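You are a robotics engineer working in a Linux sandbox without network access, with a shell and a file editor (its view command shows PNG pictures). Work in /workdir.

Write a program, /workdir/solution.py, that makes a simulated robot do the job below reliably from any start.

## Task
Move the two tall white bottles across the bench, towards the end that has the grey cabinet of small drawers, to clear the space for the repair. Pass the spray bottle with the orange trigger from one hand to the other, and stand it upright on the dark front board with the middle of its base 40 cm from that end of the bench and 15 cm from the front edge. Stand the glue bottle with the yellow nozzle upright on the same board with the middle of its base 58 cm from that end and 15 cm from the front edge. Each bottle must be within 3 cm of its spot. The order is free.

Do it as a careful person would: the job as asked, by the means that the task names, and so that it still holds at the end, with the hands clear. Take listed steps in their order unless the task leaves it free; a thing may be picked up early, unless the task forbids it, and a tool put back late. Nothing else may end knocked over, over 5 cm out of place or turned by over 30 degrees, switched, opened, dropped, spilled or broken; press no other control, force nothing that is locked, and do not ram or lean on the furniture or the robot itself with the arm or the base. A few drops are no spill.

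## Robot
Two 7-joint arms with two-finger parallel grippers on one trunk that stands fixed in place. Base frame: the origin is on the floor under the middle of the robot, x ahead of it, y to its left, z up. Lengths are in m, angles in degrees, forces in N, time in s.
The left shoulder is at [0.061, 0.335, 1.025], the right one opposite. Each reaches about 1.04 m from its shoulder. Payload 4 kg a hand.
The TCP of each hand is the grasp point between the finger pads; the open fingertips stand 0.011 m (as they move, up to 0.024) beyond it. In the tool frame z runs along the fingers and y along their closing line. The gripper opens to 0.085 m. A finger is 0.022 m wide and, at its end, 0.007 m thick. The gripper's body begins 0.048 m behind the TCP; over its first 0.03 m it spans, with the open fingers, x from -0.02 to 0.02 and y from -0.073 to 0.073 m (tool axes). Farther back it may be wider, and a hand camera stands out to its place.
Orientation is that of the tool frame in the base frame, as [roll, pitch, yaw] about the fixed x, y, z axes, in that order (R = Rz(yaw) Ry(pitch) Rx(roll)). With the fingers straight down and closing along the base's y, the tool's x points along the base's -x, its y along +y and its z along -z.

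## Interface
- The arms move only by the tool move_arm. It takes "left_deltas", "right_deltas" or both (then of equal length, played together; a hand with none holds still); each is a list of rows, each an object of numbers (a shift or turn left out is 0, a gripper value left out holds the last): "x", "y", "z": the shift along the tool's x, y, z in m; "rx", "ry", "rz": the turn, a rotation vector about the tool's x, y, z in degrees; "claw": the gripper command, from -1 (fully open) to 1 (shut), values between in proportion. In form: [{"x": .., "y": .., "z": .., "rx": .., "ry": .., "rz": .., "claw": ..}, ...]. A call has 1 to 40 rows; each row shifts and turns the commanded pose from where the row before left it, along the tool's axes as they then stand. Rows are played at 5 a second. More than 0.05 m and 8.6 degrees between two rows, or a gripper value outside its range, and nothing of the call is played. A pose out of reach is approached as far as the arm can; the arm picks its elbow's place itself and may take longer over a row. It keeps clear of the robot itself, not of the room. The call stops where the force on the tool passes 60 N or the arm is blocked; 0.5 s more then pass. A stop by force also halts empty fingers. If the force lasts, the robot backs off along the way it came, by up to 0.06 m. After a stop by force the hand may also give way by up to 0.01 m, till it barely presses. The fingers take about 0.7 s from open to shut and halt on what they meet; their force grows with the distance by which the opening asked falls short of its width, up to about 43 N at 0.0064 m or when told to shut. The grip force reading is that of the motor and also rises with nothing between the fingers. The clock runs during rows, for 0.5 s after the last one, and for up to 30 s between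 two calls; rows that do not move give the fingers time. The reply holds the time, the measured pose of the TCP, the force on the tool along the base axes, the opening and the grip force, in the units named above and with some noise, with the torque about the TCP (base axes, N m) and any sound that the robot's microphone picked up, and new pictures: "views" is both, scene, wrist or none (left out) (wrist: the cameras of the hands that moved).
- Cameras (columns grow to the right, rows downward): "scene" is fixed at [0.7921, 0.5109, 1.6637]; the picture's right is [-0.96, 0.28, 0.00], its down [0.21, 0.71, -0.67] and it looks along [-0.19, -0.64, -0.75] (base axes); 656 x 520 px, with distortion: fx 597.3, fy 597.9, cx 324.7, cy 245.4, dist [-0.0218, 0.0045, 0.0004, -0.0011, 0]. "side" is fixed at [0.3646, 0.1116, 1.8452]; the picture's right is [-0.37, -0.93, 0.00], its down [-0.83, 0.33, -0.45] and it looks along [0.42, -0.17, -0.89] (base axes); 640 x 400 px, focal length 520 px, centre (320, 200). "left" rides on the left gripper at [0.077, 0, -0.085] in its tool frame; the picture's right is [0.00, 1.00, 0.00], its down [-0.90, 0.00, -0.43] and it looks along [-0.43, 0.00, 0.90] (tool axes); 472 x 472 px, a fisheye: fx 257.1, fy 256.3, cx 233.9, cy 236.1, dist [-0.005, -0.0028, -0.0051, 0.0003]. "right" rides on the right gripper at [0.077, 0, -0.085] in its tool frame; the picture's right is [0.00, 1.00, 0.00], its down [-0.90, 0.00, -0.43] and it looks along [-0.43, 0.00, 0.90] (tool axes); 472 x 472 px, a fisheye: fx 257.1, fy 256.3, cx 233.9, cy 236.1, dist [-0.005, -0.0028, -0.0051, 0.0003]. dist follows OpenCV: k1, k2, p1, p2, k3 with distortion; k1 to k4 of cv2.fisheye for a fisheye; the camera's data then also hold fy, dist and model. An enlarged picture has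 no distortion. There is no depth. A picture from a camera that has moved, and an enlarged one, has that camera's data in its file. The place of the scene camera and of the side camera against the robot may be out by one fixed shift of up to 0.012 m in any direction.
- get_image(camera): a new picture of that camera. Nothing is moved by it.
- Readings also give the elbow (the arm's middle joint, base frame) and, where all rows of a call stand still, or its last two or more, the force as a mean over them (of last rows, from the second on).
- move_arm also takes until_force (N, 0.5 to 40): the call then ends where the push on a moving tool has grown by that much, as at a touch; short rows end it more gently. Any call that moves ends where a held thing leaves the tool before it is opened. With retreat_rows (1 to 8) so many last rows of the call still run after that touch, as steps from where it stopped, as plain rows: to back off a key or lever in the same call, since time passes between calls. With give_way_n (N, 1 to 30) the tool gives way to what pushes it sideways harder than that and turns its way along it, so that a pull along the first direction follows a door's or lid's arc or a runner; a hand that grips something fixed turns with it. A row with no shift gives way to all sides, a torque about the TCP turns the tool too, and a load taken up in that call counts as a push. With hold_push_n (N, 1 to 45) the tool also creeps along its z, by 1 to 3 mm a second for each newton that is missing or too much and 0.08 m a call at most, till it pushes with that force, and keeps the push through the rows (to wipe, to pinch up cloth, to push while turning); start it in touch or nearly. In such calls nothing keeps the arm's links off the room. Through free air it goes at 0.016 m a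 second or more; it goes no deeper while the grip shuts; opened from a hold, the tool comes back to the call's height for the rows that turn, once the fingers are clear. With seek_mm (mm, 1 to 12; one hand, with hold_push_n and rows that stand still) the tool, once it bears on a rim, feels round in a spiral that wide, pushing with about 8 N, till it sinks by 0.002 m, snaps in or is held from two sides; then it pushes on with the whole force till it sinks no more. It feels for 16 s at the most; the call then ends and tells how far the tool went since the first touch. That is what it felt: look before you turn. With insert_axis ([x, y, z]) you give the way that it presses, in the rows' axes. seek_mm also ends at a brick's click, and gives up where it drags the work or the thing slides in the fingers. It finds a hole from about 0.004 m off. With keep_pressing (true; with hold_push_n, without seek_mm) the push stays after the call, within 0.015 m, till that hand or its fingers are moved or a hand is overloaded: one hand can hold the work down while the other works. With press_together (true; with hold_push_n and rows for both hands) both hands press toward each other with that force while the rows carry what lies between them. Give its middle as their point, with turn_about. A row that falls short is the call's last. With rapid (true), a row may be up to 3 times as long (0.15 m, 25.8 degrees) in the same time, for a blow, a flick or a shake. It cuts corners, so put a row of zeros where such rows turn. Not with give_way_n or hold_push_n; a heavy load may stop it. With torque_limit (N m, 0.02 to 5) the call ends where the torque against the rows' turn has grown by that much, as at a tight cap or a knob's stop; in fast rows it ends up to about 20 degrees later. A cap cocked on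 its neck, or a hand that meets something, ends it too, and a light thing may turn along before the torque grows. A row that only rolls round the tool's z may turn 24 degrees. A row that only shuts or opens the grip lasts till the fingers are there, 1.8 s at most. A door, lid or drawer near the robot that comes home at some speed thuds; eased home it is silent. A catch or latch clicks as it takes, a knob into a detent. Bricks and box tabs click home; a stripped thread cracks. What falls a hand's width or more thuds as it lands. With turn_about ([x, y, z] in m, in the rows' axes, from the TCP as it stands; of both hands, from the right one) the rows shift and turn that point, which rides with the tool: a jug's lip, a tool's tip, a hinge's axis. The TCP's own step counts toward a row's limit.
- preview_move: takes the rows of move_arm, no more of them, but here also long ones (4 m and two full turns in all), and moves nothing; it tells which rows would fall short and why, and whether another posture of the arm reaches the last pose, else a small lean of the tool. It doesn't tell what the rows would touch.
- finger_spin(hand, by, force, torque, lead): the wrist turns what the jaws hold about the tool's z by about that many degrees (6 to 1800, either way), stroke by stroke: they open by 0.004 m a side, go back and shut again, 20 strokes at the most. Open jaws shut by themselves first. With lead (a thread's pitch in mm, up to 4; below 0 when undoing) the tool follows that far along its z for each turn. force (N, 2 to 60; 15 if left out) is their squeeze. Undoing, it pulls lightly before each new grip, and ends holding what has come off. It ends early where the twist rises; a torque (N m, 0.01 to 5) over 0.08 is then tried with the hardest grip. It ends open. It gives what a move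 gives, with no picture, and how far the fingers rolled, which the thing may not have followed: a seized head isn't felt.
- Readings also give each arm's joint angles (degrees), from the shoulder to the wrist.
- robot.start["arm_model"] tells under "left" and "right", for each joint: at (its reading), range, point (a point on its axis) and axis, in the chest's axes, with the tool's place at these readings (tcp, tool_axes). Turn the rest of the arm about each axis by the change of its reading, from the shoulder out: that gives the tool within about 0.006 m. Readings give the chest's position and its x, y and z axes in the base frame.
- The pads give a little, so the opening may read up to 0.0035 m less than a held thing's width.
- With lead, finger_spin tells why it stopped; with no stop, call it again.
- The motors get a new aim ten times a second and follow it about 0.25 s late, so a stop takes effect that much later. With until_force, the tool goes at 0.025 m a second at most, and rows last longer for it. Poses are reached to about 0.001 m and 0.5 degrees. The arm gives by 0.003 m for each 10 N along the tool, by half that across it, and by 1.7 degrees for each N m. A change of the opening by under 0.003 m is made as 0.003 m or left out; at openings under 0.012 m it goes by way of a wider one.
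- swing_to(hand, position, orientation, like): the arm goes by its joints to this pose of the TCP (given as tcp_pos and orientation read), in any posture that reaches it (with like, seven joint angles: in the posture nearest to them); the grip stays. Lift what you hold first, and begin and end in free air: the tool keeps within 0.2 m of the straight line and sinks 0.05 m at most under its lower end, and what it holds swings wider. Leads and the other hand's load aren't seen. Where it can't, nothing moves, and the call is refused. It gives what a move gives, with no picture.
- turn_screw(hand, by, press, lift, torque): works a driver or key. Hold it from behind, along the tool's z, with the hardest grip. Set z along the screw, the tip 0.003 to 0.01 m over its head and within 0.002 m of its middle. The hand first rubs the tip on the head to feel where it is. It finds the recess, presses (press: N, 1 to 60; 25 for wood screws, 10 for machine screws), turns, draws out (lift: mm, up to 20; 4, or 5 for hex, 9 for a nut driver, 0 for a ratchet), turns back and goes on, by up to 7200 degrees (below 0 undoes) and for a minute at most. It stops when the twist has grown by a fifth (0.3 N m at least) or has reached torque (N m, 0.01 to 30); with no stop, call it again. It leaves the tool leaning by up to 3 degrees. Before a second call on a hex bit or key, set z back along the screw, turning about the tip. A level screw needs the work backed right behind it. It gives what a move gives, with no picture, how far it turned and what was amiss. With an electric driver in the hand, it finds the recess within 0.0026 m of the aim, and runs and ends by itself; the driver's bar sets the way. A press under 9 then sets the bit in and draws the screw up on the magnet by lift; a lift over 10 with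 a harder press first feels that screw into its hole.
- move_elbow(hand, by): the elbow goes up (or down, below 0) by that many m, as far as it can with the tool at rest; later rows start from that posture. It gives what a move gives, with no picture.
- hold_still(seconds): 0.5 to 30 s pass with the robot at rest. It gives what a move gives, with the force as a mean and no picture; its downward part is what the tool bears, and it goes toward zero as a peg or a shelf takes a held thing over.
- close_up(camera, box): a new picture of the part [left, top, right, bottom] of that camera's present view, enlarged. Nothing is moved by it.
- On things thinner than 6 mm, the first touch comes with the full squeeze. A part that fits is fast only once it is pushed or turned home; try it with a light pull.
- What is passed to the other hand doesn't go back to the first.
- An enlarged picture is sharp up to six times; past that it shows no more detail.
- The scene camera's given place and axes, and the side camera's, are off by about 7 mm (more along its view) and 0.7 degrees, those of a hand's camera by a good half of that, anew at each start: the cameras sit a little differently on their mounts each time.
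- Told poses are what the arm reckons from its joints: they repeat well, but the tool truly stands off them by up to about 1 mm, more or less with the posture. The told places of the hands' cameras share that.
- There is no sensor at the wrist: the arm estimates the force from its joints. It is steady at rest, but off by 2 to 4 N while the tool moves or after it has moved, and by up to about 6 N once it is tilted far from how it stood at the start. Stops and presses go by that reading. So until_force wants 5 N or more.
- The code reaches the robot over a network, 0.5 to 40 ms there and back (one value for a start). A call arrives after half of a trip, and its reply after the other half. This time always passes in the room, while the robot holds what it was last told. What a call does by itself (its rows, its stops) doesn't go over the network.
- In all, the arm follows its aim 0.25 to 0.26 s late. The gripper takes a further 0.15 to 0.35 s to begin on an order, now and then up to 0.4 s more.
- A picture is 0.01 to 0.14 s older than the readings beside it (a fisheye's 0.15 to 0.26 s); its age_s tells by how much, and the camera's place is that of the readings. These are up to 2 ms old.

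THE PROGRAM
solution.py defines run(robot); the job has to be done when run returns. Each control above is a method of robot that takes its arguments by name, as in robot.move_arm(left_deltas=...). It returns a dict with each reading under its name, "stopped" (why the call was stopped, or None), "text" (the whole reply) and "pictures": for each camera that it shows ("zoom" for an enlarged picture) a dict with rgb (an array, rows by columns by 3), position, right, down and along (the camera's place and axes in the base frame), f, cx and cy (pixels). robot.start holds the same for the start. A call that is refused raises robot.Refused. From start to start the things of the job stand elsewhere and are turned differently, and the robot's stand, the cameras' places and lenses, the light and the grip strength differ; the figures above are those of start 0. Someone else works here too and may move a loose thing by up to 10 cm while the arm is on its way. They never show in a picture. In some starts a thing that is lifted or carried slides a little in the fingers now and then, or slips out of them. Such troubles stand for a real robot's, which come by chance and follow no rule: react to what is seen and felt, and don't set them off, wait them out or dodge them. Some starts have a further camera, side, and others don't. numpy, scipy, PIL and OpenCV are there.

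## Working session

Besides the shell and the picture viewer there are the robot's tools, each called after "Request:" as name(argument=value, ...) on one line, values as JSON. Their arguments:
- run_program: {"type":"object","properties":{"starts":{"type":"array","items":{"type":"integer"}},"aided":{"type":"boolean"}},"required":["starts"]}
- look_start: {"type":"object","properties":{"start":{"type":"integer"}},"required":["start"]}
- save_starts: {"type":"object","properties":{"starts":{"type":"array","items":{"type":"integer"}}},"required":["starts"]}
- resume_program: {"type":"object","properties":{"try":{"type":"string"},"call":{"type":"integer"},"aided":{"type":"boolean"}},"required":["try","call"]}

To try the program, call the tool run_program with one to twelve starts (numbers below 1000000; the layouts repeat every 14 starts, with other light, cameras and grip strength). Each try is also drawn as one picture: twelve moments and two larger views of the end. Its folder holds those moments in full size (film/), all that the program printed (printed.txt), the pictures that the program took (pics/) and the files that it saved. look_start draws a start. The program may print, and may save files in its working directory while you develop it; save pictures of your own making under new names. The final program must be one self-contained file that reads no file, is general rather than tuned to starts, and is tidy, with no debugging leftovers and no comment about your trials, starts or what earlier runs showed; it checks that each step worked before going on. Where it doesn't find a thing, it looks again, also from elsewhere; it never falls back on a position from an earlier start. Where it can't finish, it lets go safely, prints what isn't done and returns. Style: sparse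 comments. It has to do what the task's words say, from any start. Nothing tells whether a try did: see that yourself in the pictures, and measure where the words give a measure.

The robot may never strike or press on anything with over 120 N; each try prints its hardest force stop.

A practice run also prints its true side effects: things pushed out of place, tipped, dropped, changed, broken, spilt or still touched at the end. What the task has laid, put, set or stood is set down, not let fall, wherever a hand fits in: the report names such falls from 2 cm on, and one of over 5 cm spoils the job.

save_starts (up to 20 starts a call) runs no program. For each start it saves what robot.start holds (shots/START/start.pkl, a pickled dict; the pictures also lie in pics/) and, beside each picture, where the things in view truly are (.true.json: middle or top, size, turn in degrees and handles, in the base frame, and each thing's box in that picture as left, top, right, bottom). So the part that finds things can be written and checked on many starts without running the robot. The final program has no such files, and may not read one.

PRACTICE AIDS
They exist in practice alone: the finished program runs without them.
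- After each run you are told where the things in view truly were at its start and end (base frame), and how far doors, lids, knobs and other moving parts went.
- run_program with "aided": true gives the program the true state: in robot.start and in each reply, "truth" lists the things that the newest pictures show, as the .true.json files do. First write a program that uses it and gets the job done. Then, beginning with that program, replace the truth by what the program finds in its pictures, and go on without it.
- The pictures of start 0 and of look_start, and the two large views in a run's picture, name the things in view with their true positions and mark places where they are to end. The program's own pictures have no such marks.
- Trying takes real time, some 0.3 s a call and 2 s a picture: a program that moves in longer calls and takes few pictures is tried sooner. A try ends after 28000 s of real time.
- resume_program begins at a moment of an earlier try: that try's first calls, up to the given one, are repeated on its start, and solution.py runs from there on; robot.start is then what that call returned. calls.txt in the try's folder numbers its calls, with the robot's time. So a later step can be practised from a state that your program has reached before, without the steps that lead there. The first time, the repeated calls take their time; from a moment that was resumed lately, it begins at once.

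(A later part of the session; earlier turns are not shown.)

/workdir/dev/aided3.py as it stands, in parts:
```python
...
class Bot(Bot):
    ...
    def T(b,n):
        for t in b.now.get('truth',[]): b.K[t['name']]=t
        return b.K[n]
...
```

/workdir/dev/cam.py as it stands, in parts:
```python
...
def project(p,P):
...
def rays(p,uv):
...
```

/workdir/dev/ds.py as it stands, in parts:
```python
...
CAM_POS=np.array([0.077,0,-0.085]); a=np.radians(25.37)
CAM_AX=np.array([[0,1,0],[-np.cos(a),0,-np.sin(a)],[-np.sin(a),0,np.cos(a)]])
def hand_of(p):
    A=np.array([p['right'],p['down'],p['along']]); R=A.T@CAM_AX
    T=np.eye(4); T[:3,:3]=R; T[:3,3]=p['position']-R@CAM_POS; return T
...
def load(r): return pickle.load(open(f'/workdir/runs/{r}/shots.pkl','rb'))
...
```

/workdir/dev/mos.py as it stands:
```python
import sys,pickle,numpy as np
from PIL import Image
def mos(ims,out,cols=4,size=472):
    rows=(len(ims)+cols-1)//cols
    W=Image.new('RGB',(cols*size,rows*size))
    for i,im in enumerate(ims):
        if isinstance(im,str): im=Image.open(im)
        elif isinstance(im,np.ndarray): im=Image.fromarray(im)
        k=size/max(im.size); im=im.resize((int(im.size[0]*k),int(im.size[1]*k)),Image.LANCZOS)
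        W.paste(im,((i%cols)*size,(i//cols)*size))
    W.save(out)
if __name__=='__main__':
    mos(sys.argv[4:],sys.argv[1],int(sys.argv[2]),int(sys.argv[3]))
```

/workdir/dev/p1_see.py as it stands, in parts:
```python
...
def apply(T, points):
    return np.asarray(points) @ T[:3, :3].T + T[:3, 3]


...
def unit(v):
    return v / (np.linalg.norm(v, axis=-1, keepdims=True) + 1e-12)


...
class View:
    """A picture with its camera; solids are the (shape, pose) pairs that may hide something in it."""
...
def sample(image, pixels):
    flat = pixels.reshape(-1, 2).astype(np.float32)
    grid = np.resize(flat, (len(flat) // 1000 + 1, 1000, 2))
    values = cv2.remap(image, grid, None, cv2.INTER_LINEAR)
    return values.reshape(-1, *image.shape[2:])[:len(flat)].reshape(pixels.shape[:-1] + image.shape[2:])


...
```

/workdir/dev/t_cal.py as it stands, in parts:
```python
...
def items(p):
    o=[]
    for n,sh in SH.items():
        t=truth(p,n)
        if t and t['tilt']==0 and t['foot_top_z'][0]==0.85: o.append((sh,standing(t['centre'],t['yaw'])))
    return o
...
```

```bash
cd /workdir/dev; cat > t_mount.py <<'E'
from ds import *
from scipy.spatial.transform import Rotation as Rot
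np.set_printoptions(precision=4,suppress=True)
for n in range(20):
    s=pickle.load(open(f'/workdir/shots/{n}/start.pkl','rb'))
    for h in ('left','right'):
        p=s['pictures'][h]; R=Rot.from_euler('xyz',s[h+'_orientation'],degrees=True).as_matrix()
        pos=R.T@(np.array(p['position'])-s[h+'_tcp_pos']); A=np.array([p['right'],p['down'],p['along']])@R
        print(n,h,pos,A[2],A[0],p['f'],p['cx'],p['cy'],p['rgb'].shape,s[h+'_finger_gap'],p.get('model'))
print(s.keys()); print(p.keys())
c=pickle.load(open('cal.pkl','rb'))
for k,v in c.items(): print(k,(v[:3]*1000).round(1),np.degrees(v[3:]).round(2))
E
python t_mount.py
```

```text
0 left [ 0.0779  0.0006 -0.0854] [-0.4284  0.0001  0.9036] [-0.001   1.     -0.0007] 257.1 233.9 236.1 (472, 472, 3) 0.0853 fisheye
0 right [ 0.0767  0.0006 -0.0851] [-0.4287 -0.0001  0.9035] [-0.0017  1.     -0.0007] 257.1 233.9 236.1 (472, 472, 3) 0.0853 fisheye
1 left [ 0.0774 -0.0013 -0.0854] [-0.431  -0.      0.9023] [-0.0003  1.     -0.0001] 257.1 233.9 236.1 (472, 472, 3) 0.0852 fisheye
1 right [ 0.0772 -0.0002 -0.0852] [-0.4313 -0.0009  0.9022] [-0.0006  1.      0.0007] 257.1 233.9 236.1 (472, 472, 3) 0.0852 fisheye
2 left [ 0.0768 -0.0012 -0.0852] [-0.4307  0.0009  0.9025] [ 0.001   1.     -0.0005] 257.1 233.9 236.1 (472, 472, 3) 0.0852 fisheye
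2 right [ 0.0771 -0.0004 -0.0853] [-0.4307  0.0003  0.9026] [ 0.0008  1.     -0.0001] 257.1 233.9 236.1 (472, 472, 3) 0.0852 fisheye
3 left [ 0.0758 -0.0004 -0.0851] [-0.4306 -0.0018  0.9025] [-0.0009  1.      0.0016] 257.1 233.9 236.1 (472, 472, 3) 0.0851 fisheye
3 right [ 0.0767 -0.0001 -0.0849] [-0.4309 -0.0021  0.9025] [-0.0019  1.      0.0015] 257.1 233.9 236.1 (472, 472, 3) 0.0851 fisheye
4 left [ 0.0767  0.0011 -0.0846] [-0.4308  0.001   0.9024] [ 0.0013  1.     -0.0005] 257.1 233.9 236.1 (472, 472, 3) 0.0852 fisheye
4 right [ 0.0763  0.0002 -0.0851] [-0.4305  0.0005  0.9025] [ 0.0009  1.     -0.0002] 257.1 233.9 236.1 (472, 472, 3) 0.0852 fisheye
5 left [ 0.0755 -0.001  -0.0856] [-0.43   -0.0004  0.9028] [-0.0009  1.      0.0001] 257.1 233.9 236.1 (472, 472, 3) 0.0852 fisheye
5 right [ 0.0771 -0.0004 -0.0853] [-0.4294 -0.001   0.9032] [0.0001 1.     0.001 ] 257.1 233.9 236.1 (472, 472, 3) 0.0852 fisheye
6 left [ 0.0763  0.0011 -0.0852] [-0.4297  0.001   0.903 ] [ 0.      1.     -0.0012] 257.1 233.9 236.1 (472, 472, 3) 0.0853 fisheye
6 right [ 0.0764  0.0003 -0.085 ] [-0.4301  0.0007  0.9028] [ 0.0002  1.     -0.0007] 257.1 233.9 236.1 (472, 472, 3) 0.0853 fisheye
7 left [ 0.0753 -0.0007 -0.0855] [-0.4292  0.0005  0.9032] [ 0.0007  1.     -0.0004] 257.1 233.9 236.1 (472, 472, 3) 0.0852 fisheye
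7 right [ 0.0769 -0.0004 -0.0851] [-0.4294  0.0005  0.9031] [ 0.0002  1.     -0.0004] 257.1 233.9 236.1 (472, 472, 3) 0.0852 fisheye
8 left [ 0.0779  0.0003 -0.0858] [-0.4288  0.      0.9034] [0.0014 1.     0.0007] 257.1 233.9 236.1 (472, 472, 3) 0.0852 fisheye
8 right [ 0.0771  0.0003 -0.0849] [-0.4296  0.001   0.9031] [ 0.001   1.     -0.0006] 257.1 233.9 236.1 (472, 472, 3) 0.0852 fisheye
9 left [ 0.076   0.0012 -0.0854] [-0.4293 -0.0022  0.9031] [-0.0009  1.      0.002 ] 257.1 233.9 236.1 (472, 472, 3) 0.0852 fisheye
9 right [ 0.0761  0.0001 -0.0852] [-0.4283 -0.0008  0.9037] [0.0002 1.     0.0009] 257.1 233.9 236.1 (472, 472, 3) 0.0852 fisheye
10 left [ 0.0778 -0.0003 -0.0853] [-0.4306 -0.0007  0.9026] [0.0014 1.     0.0014] 257.1 233.9 236.1 (472, 472, 3) 0.0853 fisheye
10 right [ 0.0782  0.0003 -0.0846] [-0.4305 -0.0016  0.9026] [0.0004 1.     0.002 ] 257.1 233.9 236.1 (472, 472, 3) 0.0853 fisheye
11 left [ 0.0767  0.0012 -0.0853] [-0.4302 -0.0004  0.9028] [0.001 1.    0.001] 257.1 233.9 236.1 (472, 472, 3) 0.0851 fisheye
11 right [ 0.0763  0.0004 -0.0851] [-0.4301 -0.0001  0.9028] [0.0009 1.     0.0006] 257.1 233.9 236.1 (472, 472, 3) 0.0851 fisheye
12 left [ 0.0781 -0.0014 -0.0848] [-0.4314 -0.0002  0.9022] [0.0002 1.     0.0003] 257.1 233.9 236.1 (472, 472, 3) 0.0853 fisheye
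12 right [ 0.077  -0.0002 -0.0852] [-0.4299  0.0005  0.9029] [ 0.0003  1.     -0.0004] 257.1 233.9 236.1 (472, 472, 3) 0.0853 fisheye
13 left [ 0.0776  0.0006 -0.0853] [-0.4297 -0.0006  0.903 ] [-0.0001  1.      0.0007] 257.1 233.9 236.1 (472, 472, 3) 0.0852 fisheye
13 right [ 0.0768  0.0003 -0.0851] [-0.4294 -0.0008  0.9031] [-0.001   1.      0.0004] 257.1 233.9 236.1 (472, 472, 3) 0.0852 fisheye
14 left [ 0.0783  0.0002 -0.0857] [-0.4294  0.0008  0.9031] [ 0.0002  1.     -0.0008] 257.1 233.9 236.1 (472, 472, 3) 0.0853 fisheye
14 right [ 0.0768  0.0005 -0.085 ] [-0.4305 -0.      0.9026] [0.0004 1.     0.0002] 257.1 233.9 236.1 (472, 472, 3) 0.0853 fisheye
15 left [ 0.0784  0.0017 -0.0846] [-0.4307 -0.0012  0.9025] [-0.0002  1.      0.0012] 257.1 233.9 236.1 (472, 472, 3) 0.0851 fisheye
15 right [ 0.0764 -0.0001 -0.0852] [-0.4318 -0.0003  0.902 ] [-0.0007  1.     -0.    ] 257.1 233.9 236.1 (472, 472, 3) 0.0851 fisheye
16 left [ 0.0757  0.0011 -0.0857] [-0.4325 -0.0005  0.9016] [-0.0016  1.     -0.0002] 257.1 233.9 236.1 (472, 472, 3) 0.0851 fisheye
16 right [ 0.0761 -0.0002 -0.0851] [-0.4319 -0.0007  0.902 ] [-0.0013  1.      0.0003] 257.1 233.9 236.1 (472, 472, 3) 0.0851 fisheye
17 left [ 0.078   0.0006 -0.0855] [-0.4308  0.      0.9025] [-0.0013  1.     -0.0006] 257.1 233.9 236.1 (472, 472, 3) 0.0851 fisheye
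17 right [ 0.0772  0.0006 -0.085 ] [-0.4298 -0.0004  0.903 ] [-0.0009  1.      0.0001] 257.1 233.9 236.1 (472, 472, 3) 0.0851 fisheye
18 left [ 0.0756  0.0013 -0.0823] [-0.4283  0.0001  0.9037] [ 0.      1.     -0.0001] 257.1 233.9 236.1 (472, 472, 3) 0.0851 fisheye
18 right [ 0.0765  0.0002 -0.0852] [-0.427  -0.0004  0.9042] [-0.0002  1.      0.0004] 257.1 233.9 236.1 (472, 472, 3) 0.0851 fisheye
19 left [ 0.0769 -0.0012 -0.0852] [-0.4316 -0.0014  0.9021] [-0.0014  1.      0.001 ] 257.1 233.9 236.1 (472, 472, 3) 0.0853 fisheye
19 right [ 0.0771 -0.0001 -0.085 ] [-0.4316 -0.0008  0.902 ] [-0.0012  1.      0.0004] 257.1 233.9 236.1 (472, 472, 3) 0.0853 fisheye
dict_keys(['stopped', 'text', 't', 'left_tcp_pos', 'left_orientation', 'left_contact_force', 'left_moment', 'left_finger_gap', 'left_gripper_force', 'left_joint angles', 'left_elbow', 'right_tcp_pos', 'right_orientation', 'right_contact_force', 'right_moment', 'right_finger_gap', 'right_gripper_force', 'right_joint angles', 'right_elbow', 'chest position', 'chest axes', 'pictures', 'arm_model'])
dict_keys(['position', 'right', 'down', 'along', 'f', 'cx', 'cy', 'fy', 'dist', 'model', 'age_s', 'rgb'])
('009_start10', 'left') [-1.7 -2.9  9.1] [0.23 0.29 0.49]
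('009_start10', 'right') [-12.   -4.2  12. ] [-0.32  0.18  0.21]
('009_start11', 'left') [ 1.5  8.  -4.3] [ 0.82 -0.5   0.17]
('009_start11', 'right') [ 2.3  2.2 -6.6] [ 0.62  0.38 -0.32]
('009_start12', 'left') [ -5.3  -1.1 -10.9] [ 0.12 -0.45  0.32]
('009_start12', 'right') [-3.9  3.7  6.8] [ 0.28  0.37 -0.46]
('009_start13', 'left') [-1.8  0.3  2.7] [-0.15  0.13  0.19]
('009_start13', 'right') [ 0.4  0.2 -0.7] [ 0.53  0.04 -0.62]
('009_start2', 'left') [-0.  -0.4 -7.2] [ 0.23 -0.34 -0.46]
('009_start2', 'right') [ 3.4  1.7 -3.9] [ 0.14  0.02 -0.47]
('009_start3', 'left') [-8.6  2.7  3.8] [-0.01  0.04 -0.17]
('009_start3', 'right') [ 2.3 -1.9  4.3] [ 0.29  0.05 -0.35]
('009_start4', 'left') [ 6.   0.2 -9.4] [ 0.41 -0.37 -0.18]
('009_start4', 'right') [-5.8 -0.5  3.4] [-0.55  0.02 -0.11]
('009_start5', 'left') [-1.7  1.3 -8.8] [ 0.11 -0.36 -0.02]
('009_start5', 'right') [-4.7  0.9  1.7] [-0.11  0.5   0.11]
('009_start7', 'left') [-3.   0.6 -4.3] [ 0.17 -0.1   0.44]
('009_start7', 'right') [-1.6 -5.1  1.2] [-0.06  0.43 -0.05]
('010_start1', 'left') [-2.   1.2 -3.1] [ 0.66 -0.67  0.02]
('010_start1', 'right') [-3.4  4.5  7.1] [-0.37  0.62 -0.05]
('010_start11', 'left') [ 2.8  8.3 -3.5] [ 0.84 -0.76  0.19]
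('010_start11', 'right') [ 1.8  1.4 -7. ] [ 0.56  0.46 -0.26]
('010_start14', 'left') [-1.3  0.1 -4.8] [ 0.48 -1.07 -0.52]
('010_start14', 'right') [-6.9 -2.8  3.4] [ 0.32  0.04 -0.21]
('010_start15', 'left') [-10.4   3.7   0.6] [ 0.51 -0.33 -0.14]
('010_start15', 'right') [-0.6  3.2 -7.4] [ 0.23 -0.08 -0.01]
('010_start16', 'left') [-8.8  4.3  1.5] [ 0.33 -0.13  0.31]
('010_start16', 'right') [ 0.6 -4.6  0.6] [-0.09 -0.5  -0.43]
('010_start17', 'left') [-1.7 -0.9 -3.9] [ 0.5   0.08 -0.32]
('010_start17', 'right') [-1.6 -1.6 -1.2] [-0.64 -0.09 -0.89]
('010_start8', 'left') [-5.3  0.   9.6] [ 0.68 -0.14  0.07]
('010_start8', 'right') [-0.2  0.  -2.3] [0.14 0.02 0.02]
('010_start9', 'left') [-1.6  4.6 -4.8] [ 0.64 -0.18  0.16]
('010_start9', 'right') [-4.8 -3.3  1.6] [ 0.67 -0.35 -0.19]
```

```bash
cd /workdir/dev; python -c "import cv2;print(cv2.__version__, hasattr(cv2,'SIFT_create'))"; nproc; cat > t_sift.py <<'E'
from ds import *
from cam import rays
from itertools import combinations
from scipy.optimize import least_squares
from scipy.spatial.transform import Rotation as Rot
ref=pickle.load(open('cal.pkl','rb'))
sift=cv2.SIFT_create(contrastThreshold=0.02)
def feats(p):
    g=cv2.cvtColor(p['rgb'],cv2.COLOR_RGB2GRAY); m=np.zeros(g.shape,np.uint8); m[:280]=255
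    k,d=sift.detectAndCompute(g,m); uv=np.array([a.pt for a in k])-0.25
    return rays(p,uv),d
def calib(P):
    F=[feats(p) for p in P]; H=[hand_of(p)[:3,:3] for p in P]; E=np.array([p['position'] for p in P]); H=np.array(H)
    I=[];J=[];A=[];B=[]
    for i,j in combinations(range(len(P)),2):
        if np.linalg.norm(E[i]-E[j])<0.04: continue
        m=[a for a,b in cv2.BFMatcher().knnMatch(F[i][1],F[j][1],2) if a.distance<0.75*b.distance]
        for a in m: I.append(i);J.append(j);A.append(F[i][0][a.queryIdx]@H[i]);B.append(F[j][0][a.trainIdx]@H[j])
    I,J,A,B=map(np.array,(I,J,A,B))
    def res(c):
        r=Rot.from_rotvec(c[3:]); a=np.einsum('nij,nj->ni',H[I],r.apply(A)); b=np.einsum('nij,nj->ni',H[J],r.apply(B))
        t=E[J]+H[J]@c[:3]-E[I]-H[I]@c[:3]
        n1,n2=np.cross(t,a),np.cross(t,b)
        return 257*(n1*b).sum(1)/np.sqrt((n1**2).sum(1)+(n2**2).sum(1))
    c=np.zeros(6)
    for s in (4,1.5,0.5): o=least_squares(res,c,loss='arctan',f_scale=s,x_scale=0.01); c=o.x
    r=res(c); return c,len(r),(abs(r)<1).sum(),np.median(abs(r[abs(r)<2]))
out={}
for (r,cam),c0 in ref.items():
    P=[p for p in load(r) if p['cam']==cam and p['tag'] not in ('held','gheld')]
    c,n,k,m=calib(P); out[r,cam]=c
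    print(r,cam,c[:3]*1000,np.degrees(c[3:]),'diff',(c-c0)[:3]*1000,np.degrees(c-c0)[3:],n,k,round(m,2))
pickle.dump(out,open('cal2.pkl','wb'))
E
time python t_sift.py
```

```text
4.12.0 True
2
009_start10 left [-2.47  3.63 12.49] [0.11 0.12 0.12] diff [-0.78  6.58  3.43] [-0.12 -0.17 -0.37] 3459 2126 0.27
009_start10 right [-14.77  -4.07  10.11] [-0.35  0.12  0.39] diff [-2.73  0.15 -1.87] [-0.03 -0.06  0.18] 1532 756 0.3
009_start11 left [ 0.34  5.24 -5.78] [0.38 0.39 0.84] diff [-1.17 -2.71 -1.48] [-0.44  0.88  0.66] 1593 736 0.33
009_start11 right [ 1.45  1.68 -6.55] [ 0.29 -0.24 -0.03] diff [-0.86 -0.52  0.07] [-0.33 -0.62  0.3 ] 4018 2173 0.27
009_start12 left [-8.14  7.25 -4.95] [-0.14 -0.46  0.35] diff [-2.89  8.34  5.94] [-0.25 -0.    0.03] 1746 860 0.32
009_start12 right [-3.07  2.68  5.44] [ 0.16  0.07 -0.4 ] diff [ 0.79 -1.05 -1.34] [-0.12 -0.3   0.06] 4337 2236 0.29
009_start13 left [1.01 0.82 4.65] [-0.4  -0.03  0.22] diff [2.83 0.49 1.98] [-0.24 -0.17  0.03] 3471 2270 0.25
009_start13 right [-30.97 -22.75  -4.65] [-0.42 -0.03 -0.59] diff [-31.33 -22.96  -3.98] [-0.95 -0.07  0.03] 1992 1079 0.39
009_start2 left [ 3.66 -2.3  -7.19] [-0.31 -0.04 -0.31] diff [ 3.66 -1.92  0.02] [-0.54  0.3   0.15] 4485 2521 0.32
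009_start2 right [-18.84 -12.07  -1.93] [ 0.06  0.05 -0.25] diff [-22.24 -13.74   1.93] [-0.08  0.03  0.22] 1666 831 0.25
009_start3 left [-2.48  2.95  4.32] [-0.09 -0.04  0.15] diff [6.15 0.26 0.57] [-0.07 -0.08  0.32] 3962 2116 0.33
009_start3 right [-5.86 -1.15  3.98] [ 0.22  0.1  -0.15] diff [-8.18  0.75 -0.33] [-0.07  0.05  0.2 ] 1457 897 0.23
009_start4 left [ 5.89  1.96 -6.87] [-0.02 -0.15 -0.13] diff [-0.1   1.8   2.49] [-0.44  0.21  0.06] 1804 892 0.32
009_start4 right [0.21 0.07 4.08] [-0.78 -0.18 -0.1 ] diff [6.04 0.59 0.7 ] [-0.23 -0.2   0.01] 3521 1774 0.28
009_start5 left [-2.29  4.63 -2.25] [-0.21 -0.55 -0.11] diff [-0.63  3.31  6.55] [-0.32 -0.19 -0.09] 1502 1003 0.25
009_start5 right [-3.49  0.54  2.41] [-0.22  0.27  0.15] diff [ 1.23 -0.32  0.71] [-0.12 -0.23  0.04] 3318 1740 0.28
009_start7 left [ 2.47  0.69 -2.91] [ 0.13 -0.33  0.27] diff [5.43 0.13 1.43] [-0.04 -0.23 -0.17] 4702 2733 0.25
009_start7 right [-32.92 -19.43   3.15] [ 0.25  0.88 -0.17] diff [-31.35 -14.38   1.93] [ 0.31  0.45 -0.12] 1759 916 0.29
010_start1 left [-2.79  3.98  0.1 ] [ 0.11 -0.29  0.02] diff [-0.76  2.83  3.24] [-0.56  0.38  0.  ] 1684 865 0.26
010_start1 right [-0.28  3.17  5.66] [-0.52  0.14  0.13] diff [ 3.08 -1.36 -1.39] [-0.15 -0.49  0.18] 2809 1447 0.36
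010_start11 left [ 1.16  5.7  -2.75] [ 0.49 -0.16  0.09] diff [-1.62 -2.6   0.71] [-0.35  0.6  -0.09] 1575 695 0.27
010_start11 right [-2.32 -1.95 -4.55] [ 0.75 -0.28  0.  ] diff [-4.12 -3.38  2.47] [ 0.19 -0.73  0.27] 3636 1873 0.37
010_start14 left [-2.87 -1.1  -6.35] [ 0.14 -0.66 -0.47] diff [-1.53 -1.15 -1.58] [-0.34  0.4   0.05] 1821 813 0.3
010_start14 right [-3.27 -3.72  6.54] [ 0.05 -0.15 -0.08] diff [ 3.65 -0.91  3.11] [-0.27 -0.19  0.12] 3491 1681 0.32
010_start15 left [-13.8   15.51   7.1 ] [ 0.31 -0.19  0.1 ] diff [-3.42 11.79  6.51] [-0.2   0.14  0.25] 1676 827 0.36
010_start15 right [-0.91  0.85 -6.38] [ 0.05 -0.56 -0.03] diff [-0.31 -2.34  1.04] [-0.18 -0.49 -0.02] 3445 1473 0.5
010_start16 left [-8.02  6.34  5.25] [ 0.17 -0.34  0.25] diff [0.79 2.07 3.71] [-0.15 -0.21 -0.05] 2894 1871 0.28
010_start16 right [-12.85  -6.48   0.23] [-0.08 -0.13 -0.37] diff [-13.46  -1.84  -0.34] [0.01 0.37 0.06] 1616 770 0.3
010_start17 left [ 1.42  1.98 -3.89] [ 0.3  -0.1  -0.24] diff [3.13 2.87 0.06] [-0.19 -0.18  0.08] 4459 2685 0.27
010_start17 right [ 2.15  5.57 -0.6 ] [-0.32  0.03 -0.7 ] diff [3.76 7.12 0.62] [0.32 0.12 0.19] 1630 1019 0.29
010_start8 left [-16.69  14.54  18.8 ] [0.05 0.03 0.23] diff [-11.38  14.5    9.22] [-0.63  0.16  0.17] 1432 738 0.3
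010_start8 right [ 9.01 -2.72 -2.01] [ 0.04 -0.39  0.15] diff [ 9.2  -2.73  0.33] [-0.09 -0.41  0.13] 3966 2128 0.31
010_start9 left [ 2.39  1.7  -8.54] [0.23 0.12 0.26] diff [ 4.   -2.9  -3.74] [-0.41  0.29  0.1 ] 1453 704 0.32
010_start9 right [-3.13  0.56  3.29] [ 0.47 -0.65  0.03] diff [1.63 3.84 1.73] [-0.2  -0.3   0.22] 3557 1731 0.27
real	0m31.220s
user	0m45.096s
sys	0m3.106s
```

```bash
cd /workdir/dev; cat > t_f.py <<'E'
from ds import *
ims=[]
for r,tag,cam in [('009_start10','survey','right'),('009_start12','corner0','left'),('010_start8','survey','left'),('010_start15','survey','right'),('009_start4','corner0','left'),('009_start3','spray16','right')]:
    p=[p for p in load(r) if p['tag']==tag and p['cam']==cam][0]
    ims.append(cv2.resize(p['rgb'][240:472,40:432],None,fx=2.5,fy=2.5,interpolation=cv2.INTER_CUBIC))
im=np.vstack([np.hstack(ims[i:i+2]) for i in (0,2,4)]); cv2.imwrite('/workdir/pics/fing_raw.png',im[...,::-1])
E
python t_f.py
```

```text
(no output)
```

View /workdir/pics/fing_raw.png

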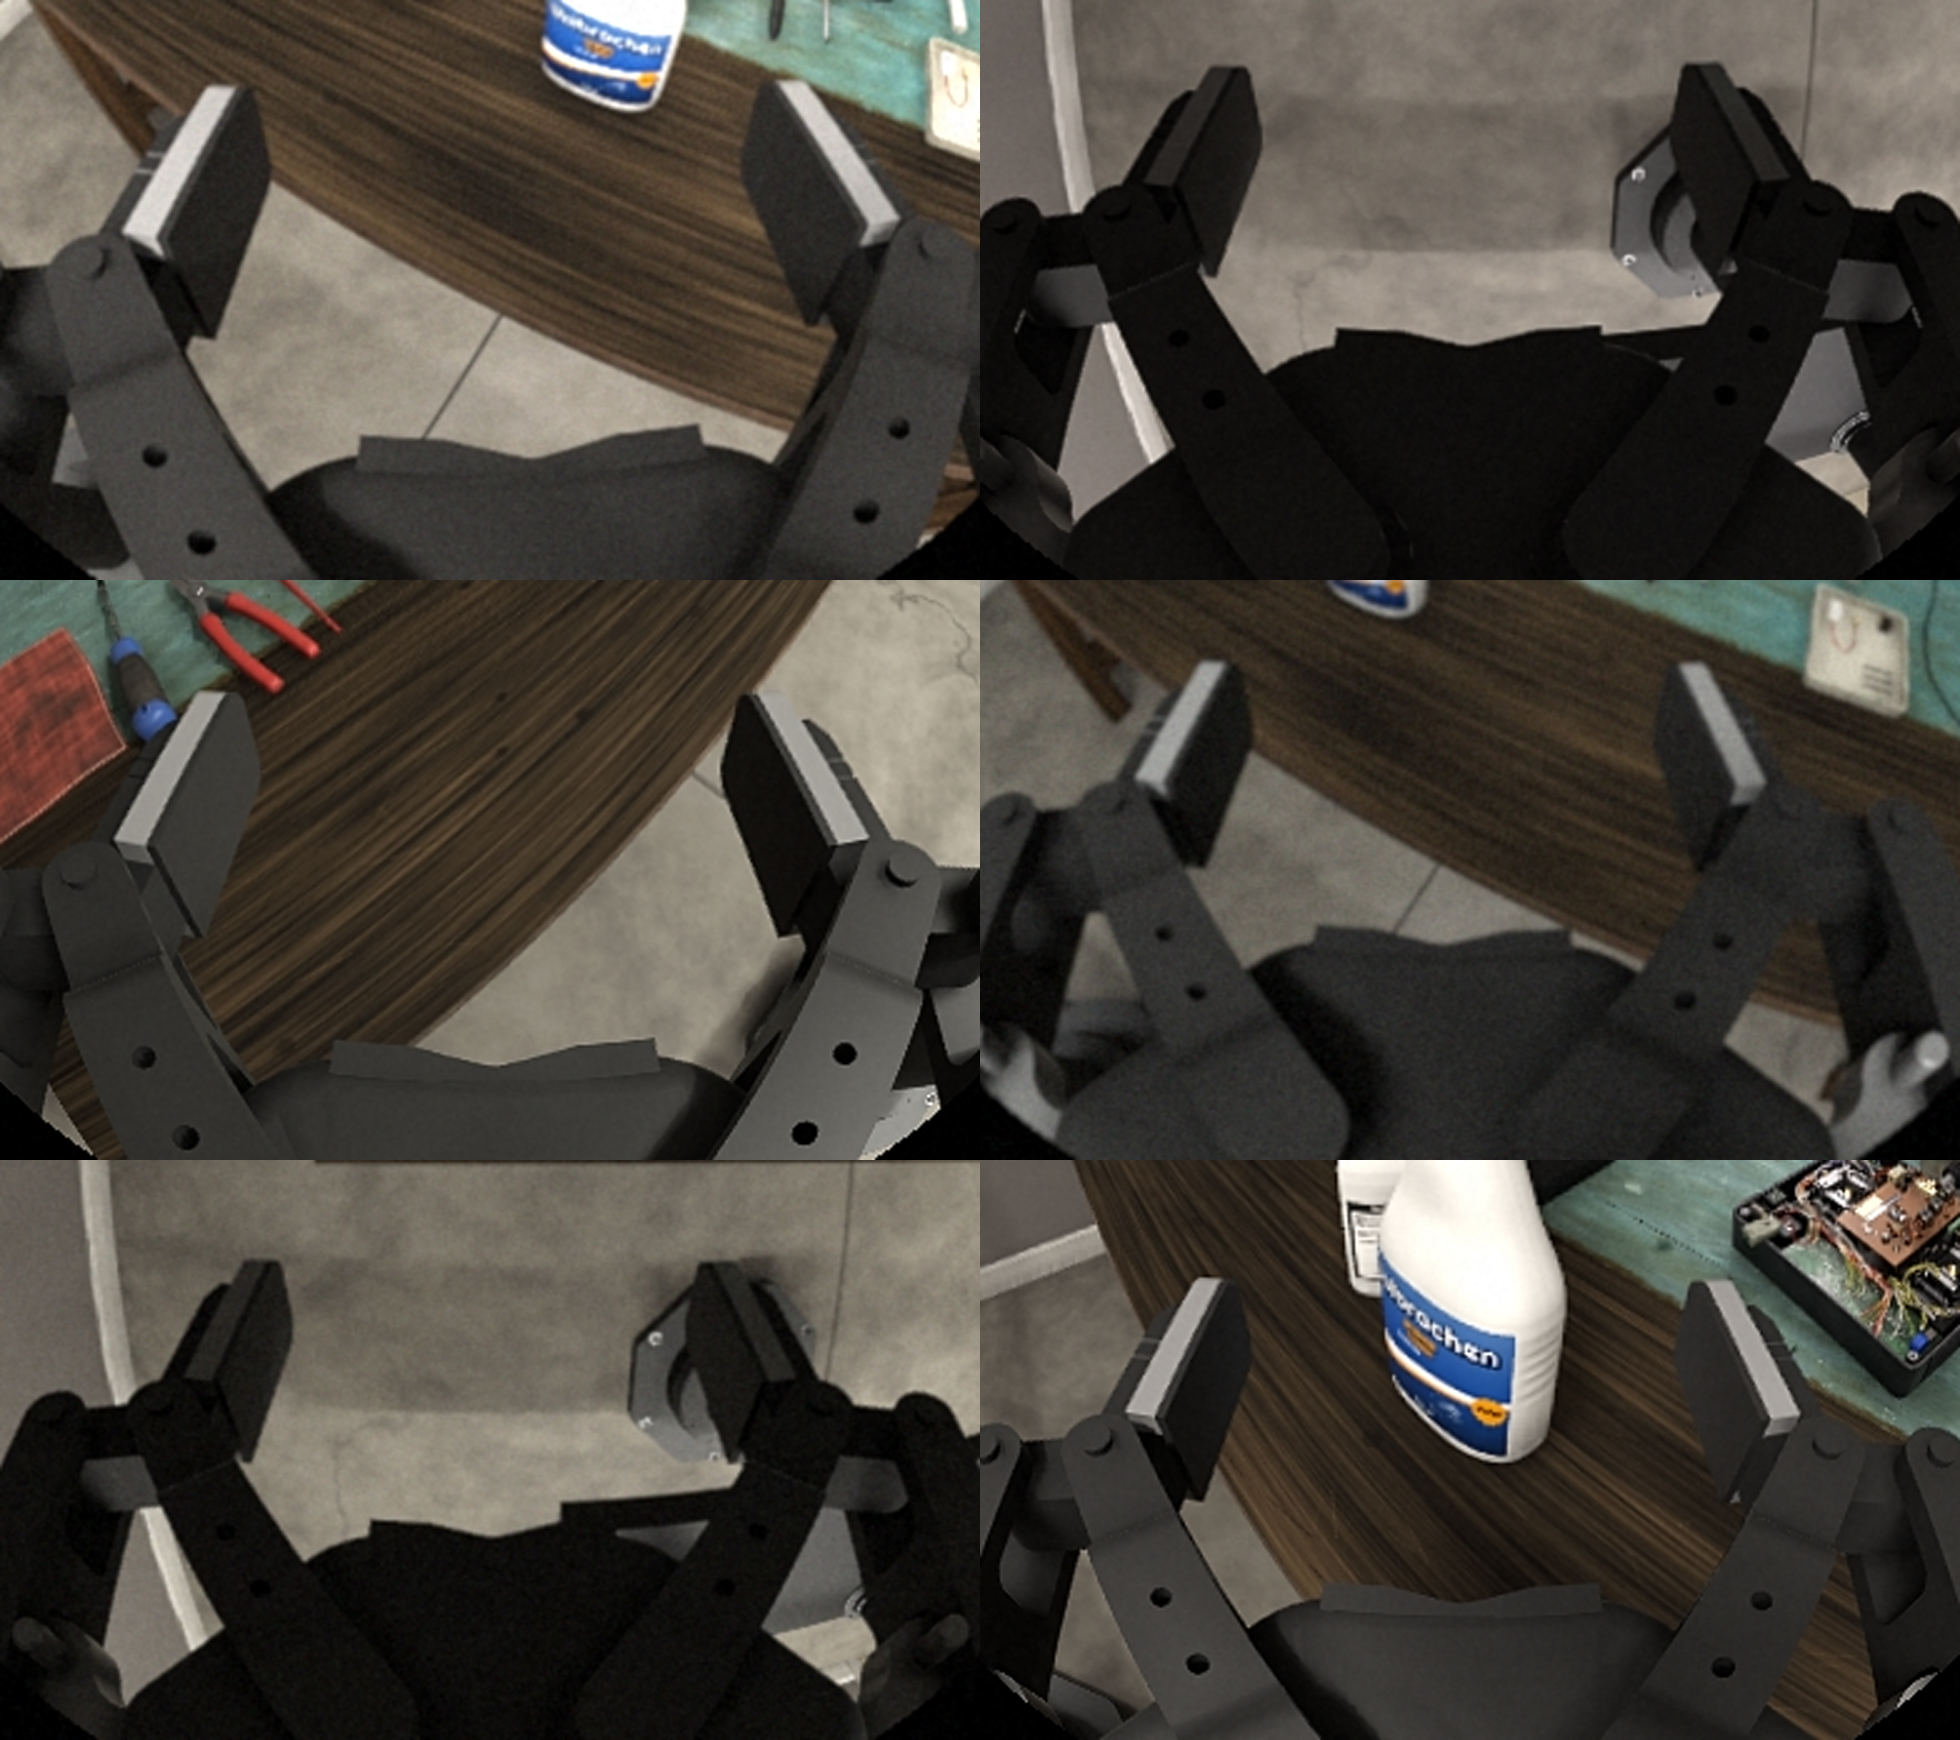

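```bash
cd /workdir/dev; cat > t_f2.py <<'E'
from ds import *
from cam import rays,project
from scipy.optimize import least_squares
from scipy.spatial.transform import Rotation as Rot
ref=pickle.load(open('cal.pkl','rb')); ref2=pickle.load(open('cal2.pkl','rb'))
K=[('009_start10','right'),('009_start12','left'),('010_start8','left'),('010_start15','right'),('009_start4','left'),('009_start3','right')]
N=np.nan
U=np.array([[(249,87),(271,170),(214,336),(360,436),(533,459),(700,425),(812,322),(742,160),(768,82)],
[(1248,67),(1262,137),(1217,275),(1337,328),(1470,346),(1601,326),(1720,272),(1670,130),(1685,65)],
[(241,693),(261,775),(201,935),(335,1040),(497,1065),(657,1039),(780,937),(720,778),(740,696)],
[(1238,662),(1253,730),(1207,865),(1318,926),(1445,945),(1571,930),(1692,868),(1653,730),(1668,664)],
[(279,1262),(293,1330),(251,1461),(372,1521),(494,1538),(N,N),(730,1461),(687,1325),(700,1263)],
[(1233,1279),(1250,1355),(1201,1499),(1324,1582),(1460,1602),(1600,1584),(1725,1502),(1675,1350),(1690,1281)]])
U=(U%[980,580]+.5)/2.5-.5+[40,240]
p=dict(load(K[0][0])[0]); 
def cam(c):
    A=CAM_AX@Rot.from_rotvec(c[3:]).as_matrix().T
    return dict(p,position=CAM_POS+c[:3],right=A[0],down=A[1],along=A[2])
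for k,u in zip(K,U):
    c=cam(ref[k]); r=rays(c,u); print(k,ref[k][:3]*1000)
    for i in (0,1,2):
        a,b=r[i],r[8-i]; a=a/np.hypot(a[0],a[2]); b=b/np.hypot(b[0],b[2]); d=0.0853/(b[1]-a[1]); print('    ',(c['position']+d*(a+b)/2)*1000)
def model(q):
    h=np.array([(.011,-.04265,.011),(-.011,-.04265,.011),(-.011,-.04265,q[0]),(q[1],-q[2],q[3])]); return np.vstack([h,[q[1],0,q[4]],h[::-1]*[1,-1,1]])
def res(x):
    return np.nan_to_num(np.concatenate([(project(cam(np.r_[x[5+3*i:8+3*i],ref[K[i]][3:]*w]),model(x[:5]))-U[i]).ravel() for i in range(6)]))
for w in (0,1):
    o=least_squares(res,np.r_[-.0265,-.015,.02,-.048,-.05,np.zeros(18)],x_scale=.001)
    print(o.x[:5]*1000,np.sqrt((o.fun**2).mean()))
    for i,k in enumerate(K): print(k,o.x[5+3*i:8+3*i]*1000,ref[k][:3]*1000,ref2[k][:3]*1000)
E
python t_f2.py
```

```text
('009_start10', 'right') [-12.04  -4.22  11.98]
     [8.96 0.32 9.79]
     [-9.56  0.2  11.16]
     [-10.86   0.33 -25.33]
('009_start12', 'left') [ -5.25  -1.09 -10.89]
     [ 6.29 -1.52  5.65]
     [-10.67  -1.7    5.82]
     [-13.23  -1.22 -30.6 ]
('010_start8', 'left') [-5.31  0.04  9.58]
     [ 8.32 -0.26  8.22]
     [-10.23  -0.18   7.32]
     [-10.13   0.08 -29.19]
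('010_start15', 'right') [-0.61  3.19 -7.42]
     [7.59 0.06 9.56]
     [-9.98 -0.09  9.95]
     [-13.18  -0.19 -25.47]
('009_start4', 'left') [ 5.99  0.17 -9.36]
     [8.69 0.48 7.59]
     [-8.45  0.73  7.06]
     [-10.11   0.93 -28.74]
('009_start3', 'right') [ 2.31 -1.9   4.31]
     [ 9.1  -2.75 11.2 ]
     [-8.59 -2.43 10.21]
     [ -9.71  -2.05 -26.  ]
[-25.     5.87  16.43 -45.72 -47.73] 1.7968342595447737
('009_start10', 'right') [-11.19  -4.43  12.32] [-12.04  -4.22  11.98] [-14.77  -4.07  10.11]
('009_start12', 'left') [-3.11 -0.43 -6.68] [ -5.25  -1.09 -10.89] [-8.14  7.25 -4.95]
('010_start8', 'left') [-4.87 -1.03 12.92] [-5.31  0.04  9.58] [-16.69  14.54  18.8 ]
('010_start15', 'right') [ 1.38  2.78 -6.71] [-0.61  3.19 -7.42] [-0.91  0.85 -6.38]
('009_start4', 'left') [ 5.89 -1.07 -7.01] [ 5.99  0.17 -9.36] [ 5.89  1.96 -6.87]
('009_start3', 'right') [2.35 0.56 4.54] [ 2.31 -1.9   4.31] [-5.86 -1.15  3.98]
[-24.97   5.88  16.43 -45.65 -47.65] 1.8376041838704407
('009_start10', 'right') [-11.41  -4.43  12.25] [-12.04  -4.22  11.98] [-14.77  -4.07  10.11]
('009_start12', 'left') [-2.38  0.15 -6.2 ] [ -5.25  -1.09 -10.89] [-8.14  7.25 -4.95]
('010_start8', 'left') [-4.71 -0.4  13.11] [-5.31  0.04  9.58] [-16.69  14.54  18.8 ]
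('010_start15', 'right') [ 1.49  3.04 -6.56] [-0.61  3.19 -7.42] [-0.91  0.85 -6.38]
('009_start4', 'left') [ 6.53 -0.81 -6.54] [ 5.99  0.17 -9.36] [ 5.89  1.96 -6.87]
('009_start3', 'right') [2.27 0.32 4.56] [ 2.31 -1.9   4.31] [-5.86 -1.15  3.98]
```

```bash
cd /workdir/dev; cat > p2_cal.py <<'E'
from p1_see import *
#<<

def finger_outline(gap, q=(9.5, 10.5, -25.5, 6, 16.4, -46, 2)):
    """Short pieces of the open gripper's inner outline in the tool frame: pad tip, pad edge, notch of the palm."""
    y = gap * 500
    a, t, r, nx, ny, nz, nd = q
    lines = np.array([[(11, y + 6, t), (11, y + 1, t)], [(a, y, t), (-a, y, t)], [(-a, y, t), (-a, y, r)],
                      [(nx, ny, nz - 3), (nx, ny, nz)], [(nx, ny, nz), (nx, 0, nz - nd)]]) / 1000
    cuts = [np.linspace(a, b, 2 + int(np.linalg.norm(b - a) / 0.002)) for a, b in [*lines, *lines * [1, -1, 1]]]
    return np.concatenate([np.stack([c[:-1], c[1:]], 1) for c in cuts])


def camera_offset(views, hand, gap, **k):
    """How far a hand camera sits off its told place (tool axes), judged by the fingers in its pictures."""
    field = 0
    for view in views:
        dy, dx = np.gradient(np.sqrt(view.rgb.mean(2)))
        field = field + np.dstack([dy * dy - dx * dx, -2 * dx * dy]) / (dx * dx + dy * dy + 0.03 ** 2)[..., None]
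    best = np.zeros(3)
    for step, count, blur in ((0.002, 11, 2.0), (0.0007, 4, 1.0), (0.0002, 4, 0.7)):
        offsets = best + step * np.array(list(product(range(-count, count + 1), repeat=3)))
        ends = views[-1].project(apply(hand, finger_outline(gap, **k) - offsets[:, None, None]))
        c, s = np.moveaxis(unit(ends[:, :, 1] - ends[:, :, 0]), -1, 0)
        found = sample(cv2.GaussianBlur(field, (0, 0), blur), ends.mean(2))
        score = (found[..., 0] * (c * c - s * s) + found[..., 1] * 2 * c * s).mean(1) / len(views)
        best = offsets[score.argmax()]
    return best, score.max()
E
cat > t_f3.py <<'E'
from ds import *
from p2_cal import *
ref=pickle.load(open('cal.pkl','rb')); out={}; ims=[]; D=[]
for (r,cam),c in ref.items():
    s=pickle.load(open(f'/workdir/shots/{r.split("start")[1]}/start.pkl','rb'))
    P=[s['pictures'][cam]]+[p for p in load(r) if p['cam']==cam][:2]
    t=time.time(); V=[View(p) for p in P]; H=hand_of(P[-1]); o,sc=camera_offset(V,H,0.0852); out[r,cam]=o; D.append(o-c[:3])
    print(r,cam,o*1000,(o-c[:3])*1000,round(sc,2),round(time.time()-t,1))
    im=cv2.resize(np.mean([p['rgb'] for p in P],0).astype(np.uint8),None,fx=3,fy=3,interpolation=cv2.INTER_CUBIC)
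    for a,b in (V[-1].project(apply(H,finger_outline(0.0852)-o))+.5)*3-.5: cv2.line(im,tuple((a*16).astype(int)),tuple(((a+b)*8).astype(int)),(255,0,0),1,cv2.LINE_AA,4)
    ims.append(im[720:1320,270:1140])
print(np.mean(D,0)*1000,np.std(D,0)*1000,np.mean(list(out.values()),0)*1000)
pickle.dump(out,open('cal3.pkl','wb'))
cv2.imwrite('/workdir/pics/fing_fit.png',np.vstack([np.hstack(ims[i:i+2]) for i in (0,4)])[...,::-1])
E
python t_f3.py
```

```text
009_start10 left [ 0.7 -2.5 10.2] [2.38 0.44 1.14] 0.5 0.7
009_start10 right [-9.4 -4.  10.7] [ 2.64  0.22 -1.28] 0.46 0.5
009_start11 left [ 2.2  3.8 -3.5] [ 0.68 -4.16  0.8 ] 0.44 0.5
009_start11 right [-17.7   1.7  -1.3] [-20.01  -0.5    5.32] 0.38 0.5
009_start12 left [-2.2 -0.2 -7.8] [3.05 0.89 3.09] 0.44 0.6
009_start12 right [-0.9  3.8  6.2] [ 2.96  0.07 -0.58] 0.44 0.5
009_start13 left [ 1.5 -0.9  2.7] [ 3.32 -1.23  0.03] 0.44 0.5
009_start13 right [-21.8   0.   -0.2] [-22.16  -0.21   0.47] 0.34 0.5
009_start2 left [ 2.9 -0.5 -7.1] [ 2.9  -0.12  0.11] 0.47 0.6
009_start2 right [-20.    2.9  -2.4] [-23.4    1.24   1.46] 0.37 0.5
009_start3 left [-4.   3.1  6.7] [4.63 0.42 2.95] 0.49 0.5
009_start3 right [-20.5   0.5  14. ] [-22.81   2.4    9.69] 0.35 0.5
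009_start4 left [ 6.5 -0.7 -8.2] [ 0.51 -0.87  1.16] 0.45 0.7
009_start4 right [-2.  -0.7  3.5] [ 3.83 -0.18  0.12] 0.36 0.5
009_start5 left [ 0.9  0.4 -6. ] [ 2.55 -0.92  2.8 ] 0.44 0.5
009_start5 right [-1.   0.5  1.5] [ 3.72 -0.36 -0.2 ] 0.39 0.5
009_start7 left [ 0.  -1.1 -2.7] [ 2.96 -1.66  1.64] 0.47 0.6
009_start7 right [-22.4  -3.8   2.7] [-20.83   1.26   1.48] 0.38 0.5
010_start1 left [-1.3  0.  -2.2] [ 0.73 -1.16  0.93] 0.5 0.5
010_start1 right [-0.2  3.3  8.4] [ 3.17 -1.23  1.34] 0.45 0.5
010_start11 left [ 2.2  3.8 -3.5] [-0.58 -4.51 -0.05] 0.44 0.5
010_start11 right [-17.9   1.7  -0.8] [-19.7    0.27   6.22] 0.38 0.5
010_start14 left [-2.6 -1.1 -6.9] [-1.26 -1.15 -2.12] 0.46 0.5
010_start14 right [-3.6 -2.9  3.8] [ 3.33 -0.09  0.37] 0.5 0.5
010_start15 left [-7.   2.5  4. ] [ 3.38 -1.23  3.41] 0.49 0.5
010_start15 right [-20.9   2.7  -2.8] [-20.29  -0.49   4.62] 0.36 0.5
010_start16 left [-5.6  2.2  2.5] [ 3.21 -2.07  0.96] 0.48 0.5
010_start16 right [-23.1  -1.3   4. ] [-23.71   3.33   3.42] 0.35 0.4
010_start17 left [ 1.3 -0.9 -4.8] [ 3.02 -0.01 -0.85] 0.43 0.5
010_start17 right [-22.7   2.7   1.6] [-21.09   4.25   2.82] 0.38 0.4
010_start8 left [-4.2 -0.9 12. ] [ 1.11 -0.94  2.42] 0.48 0.5
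010_start8 right [-20.2  -1.8   6. ] [-20.01  -1.81   8.34] 0.36 0.5
010_start9 left [ 0.4  0.9 -4.2] [ 2.   -3.7   0.59] 0.44 0.4
010_start9 right [-2.9 -2.3  1.3] [ 1.87  0.99 -0.26] 0.39 0.4
[-4.64 -0.38  1.83] [10.91  1.78  2.56] [-6.93  0.32  1.1 ]
```

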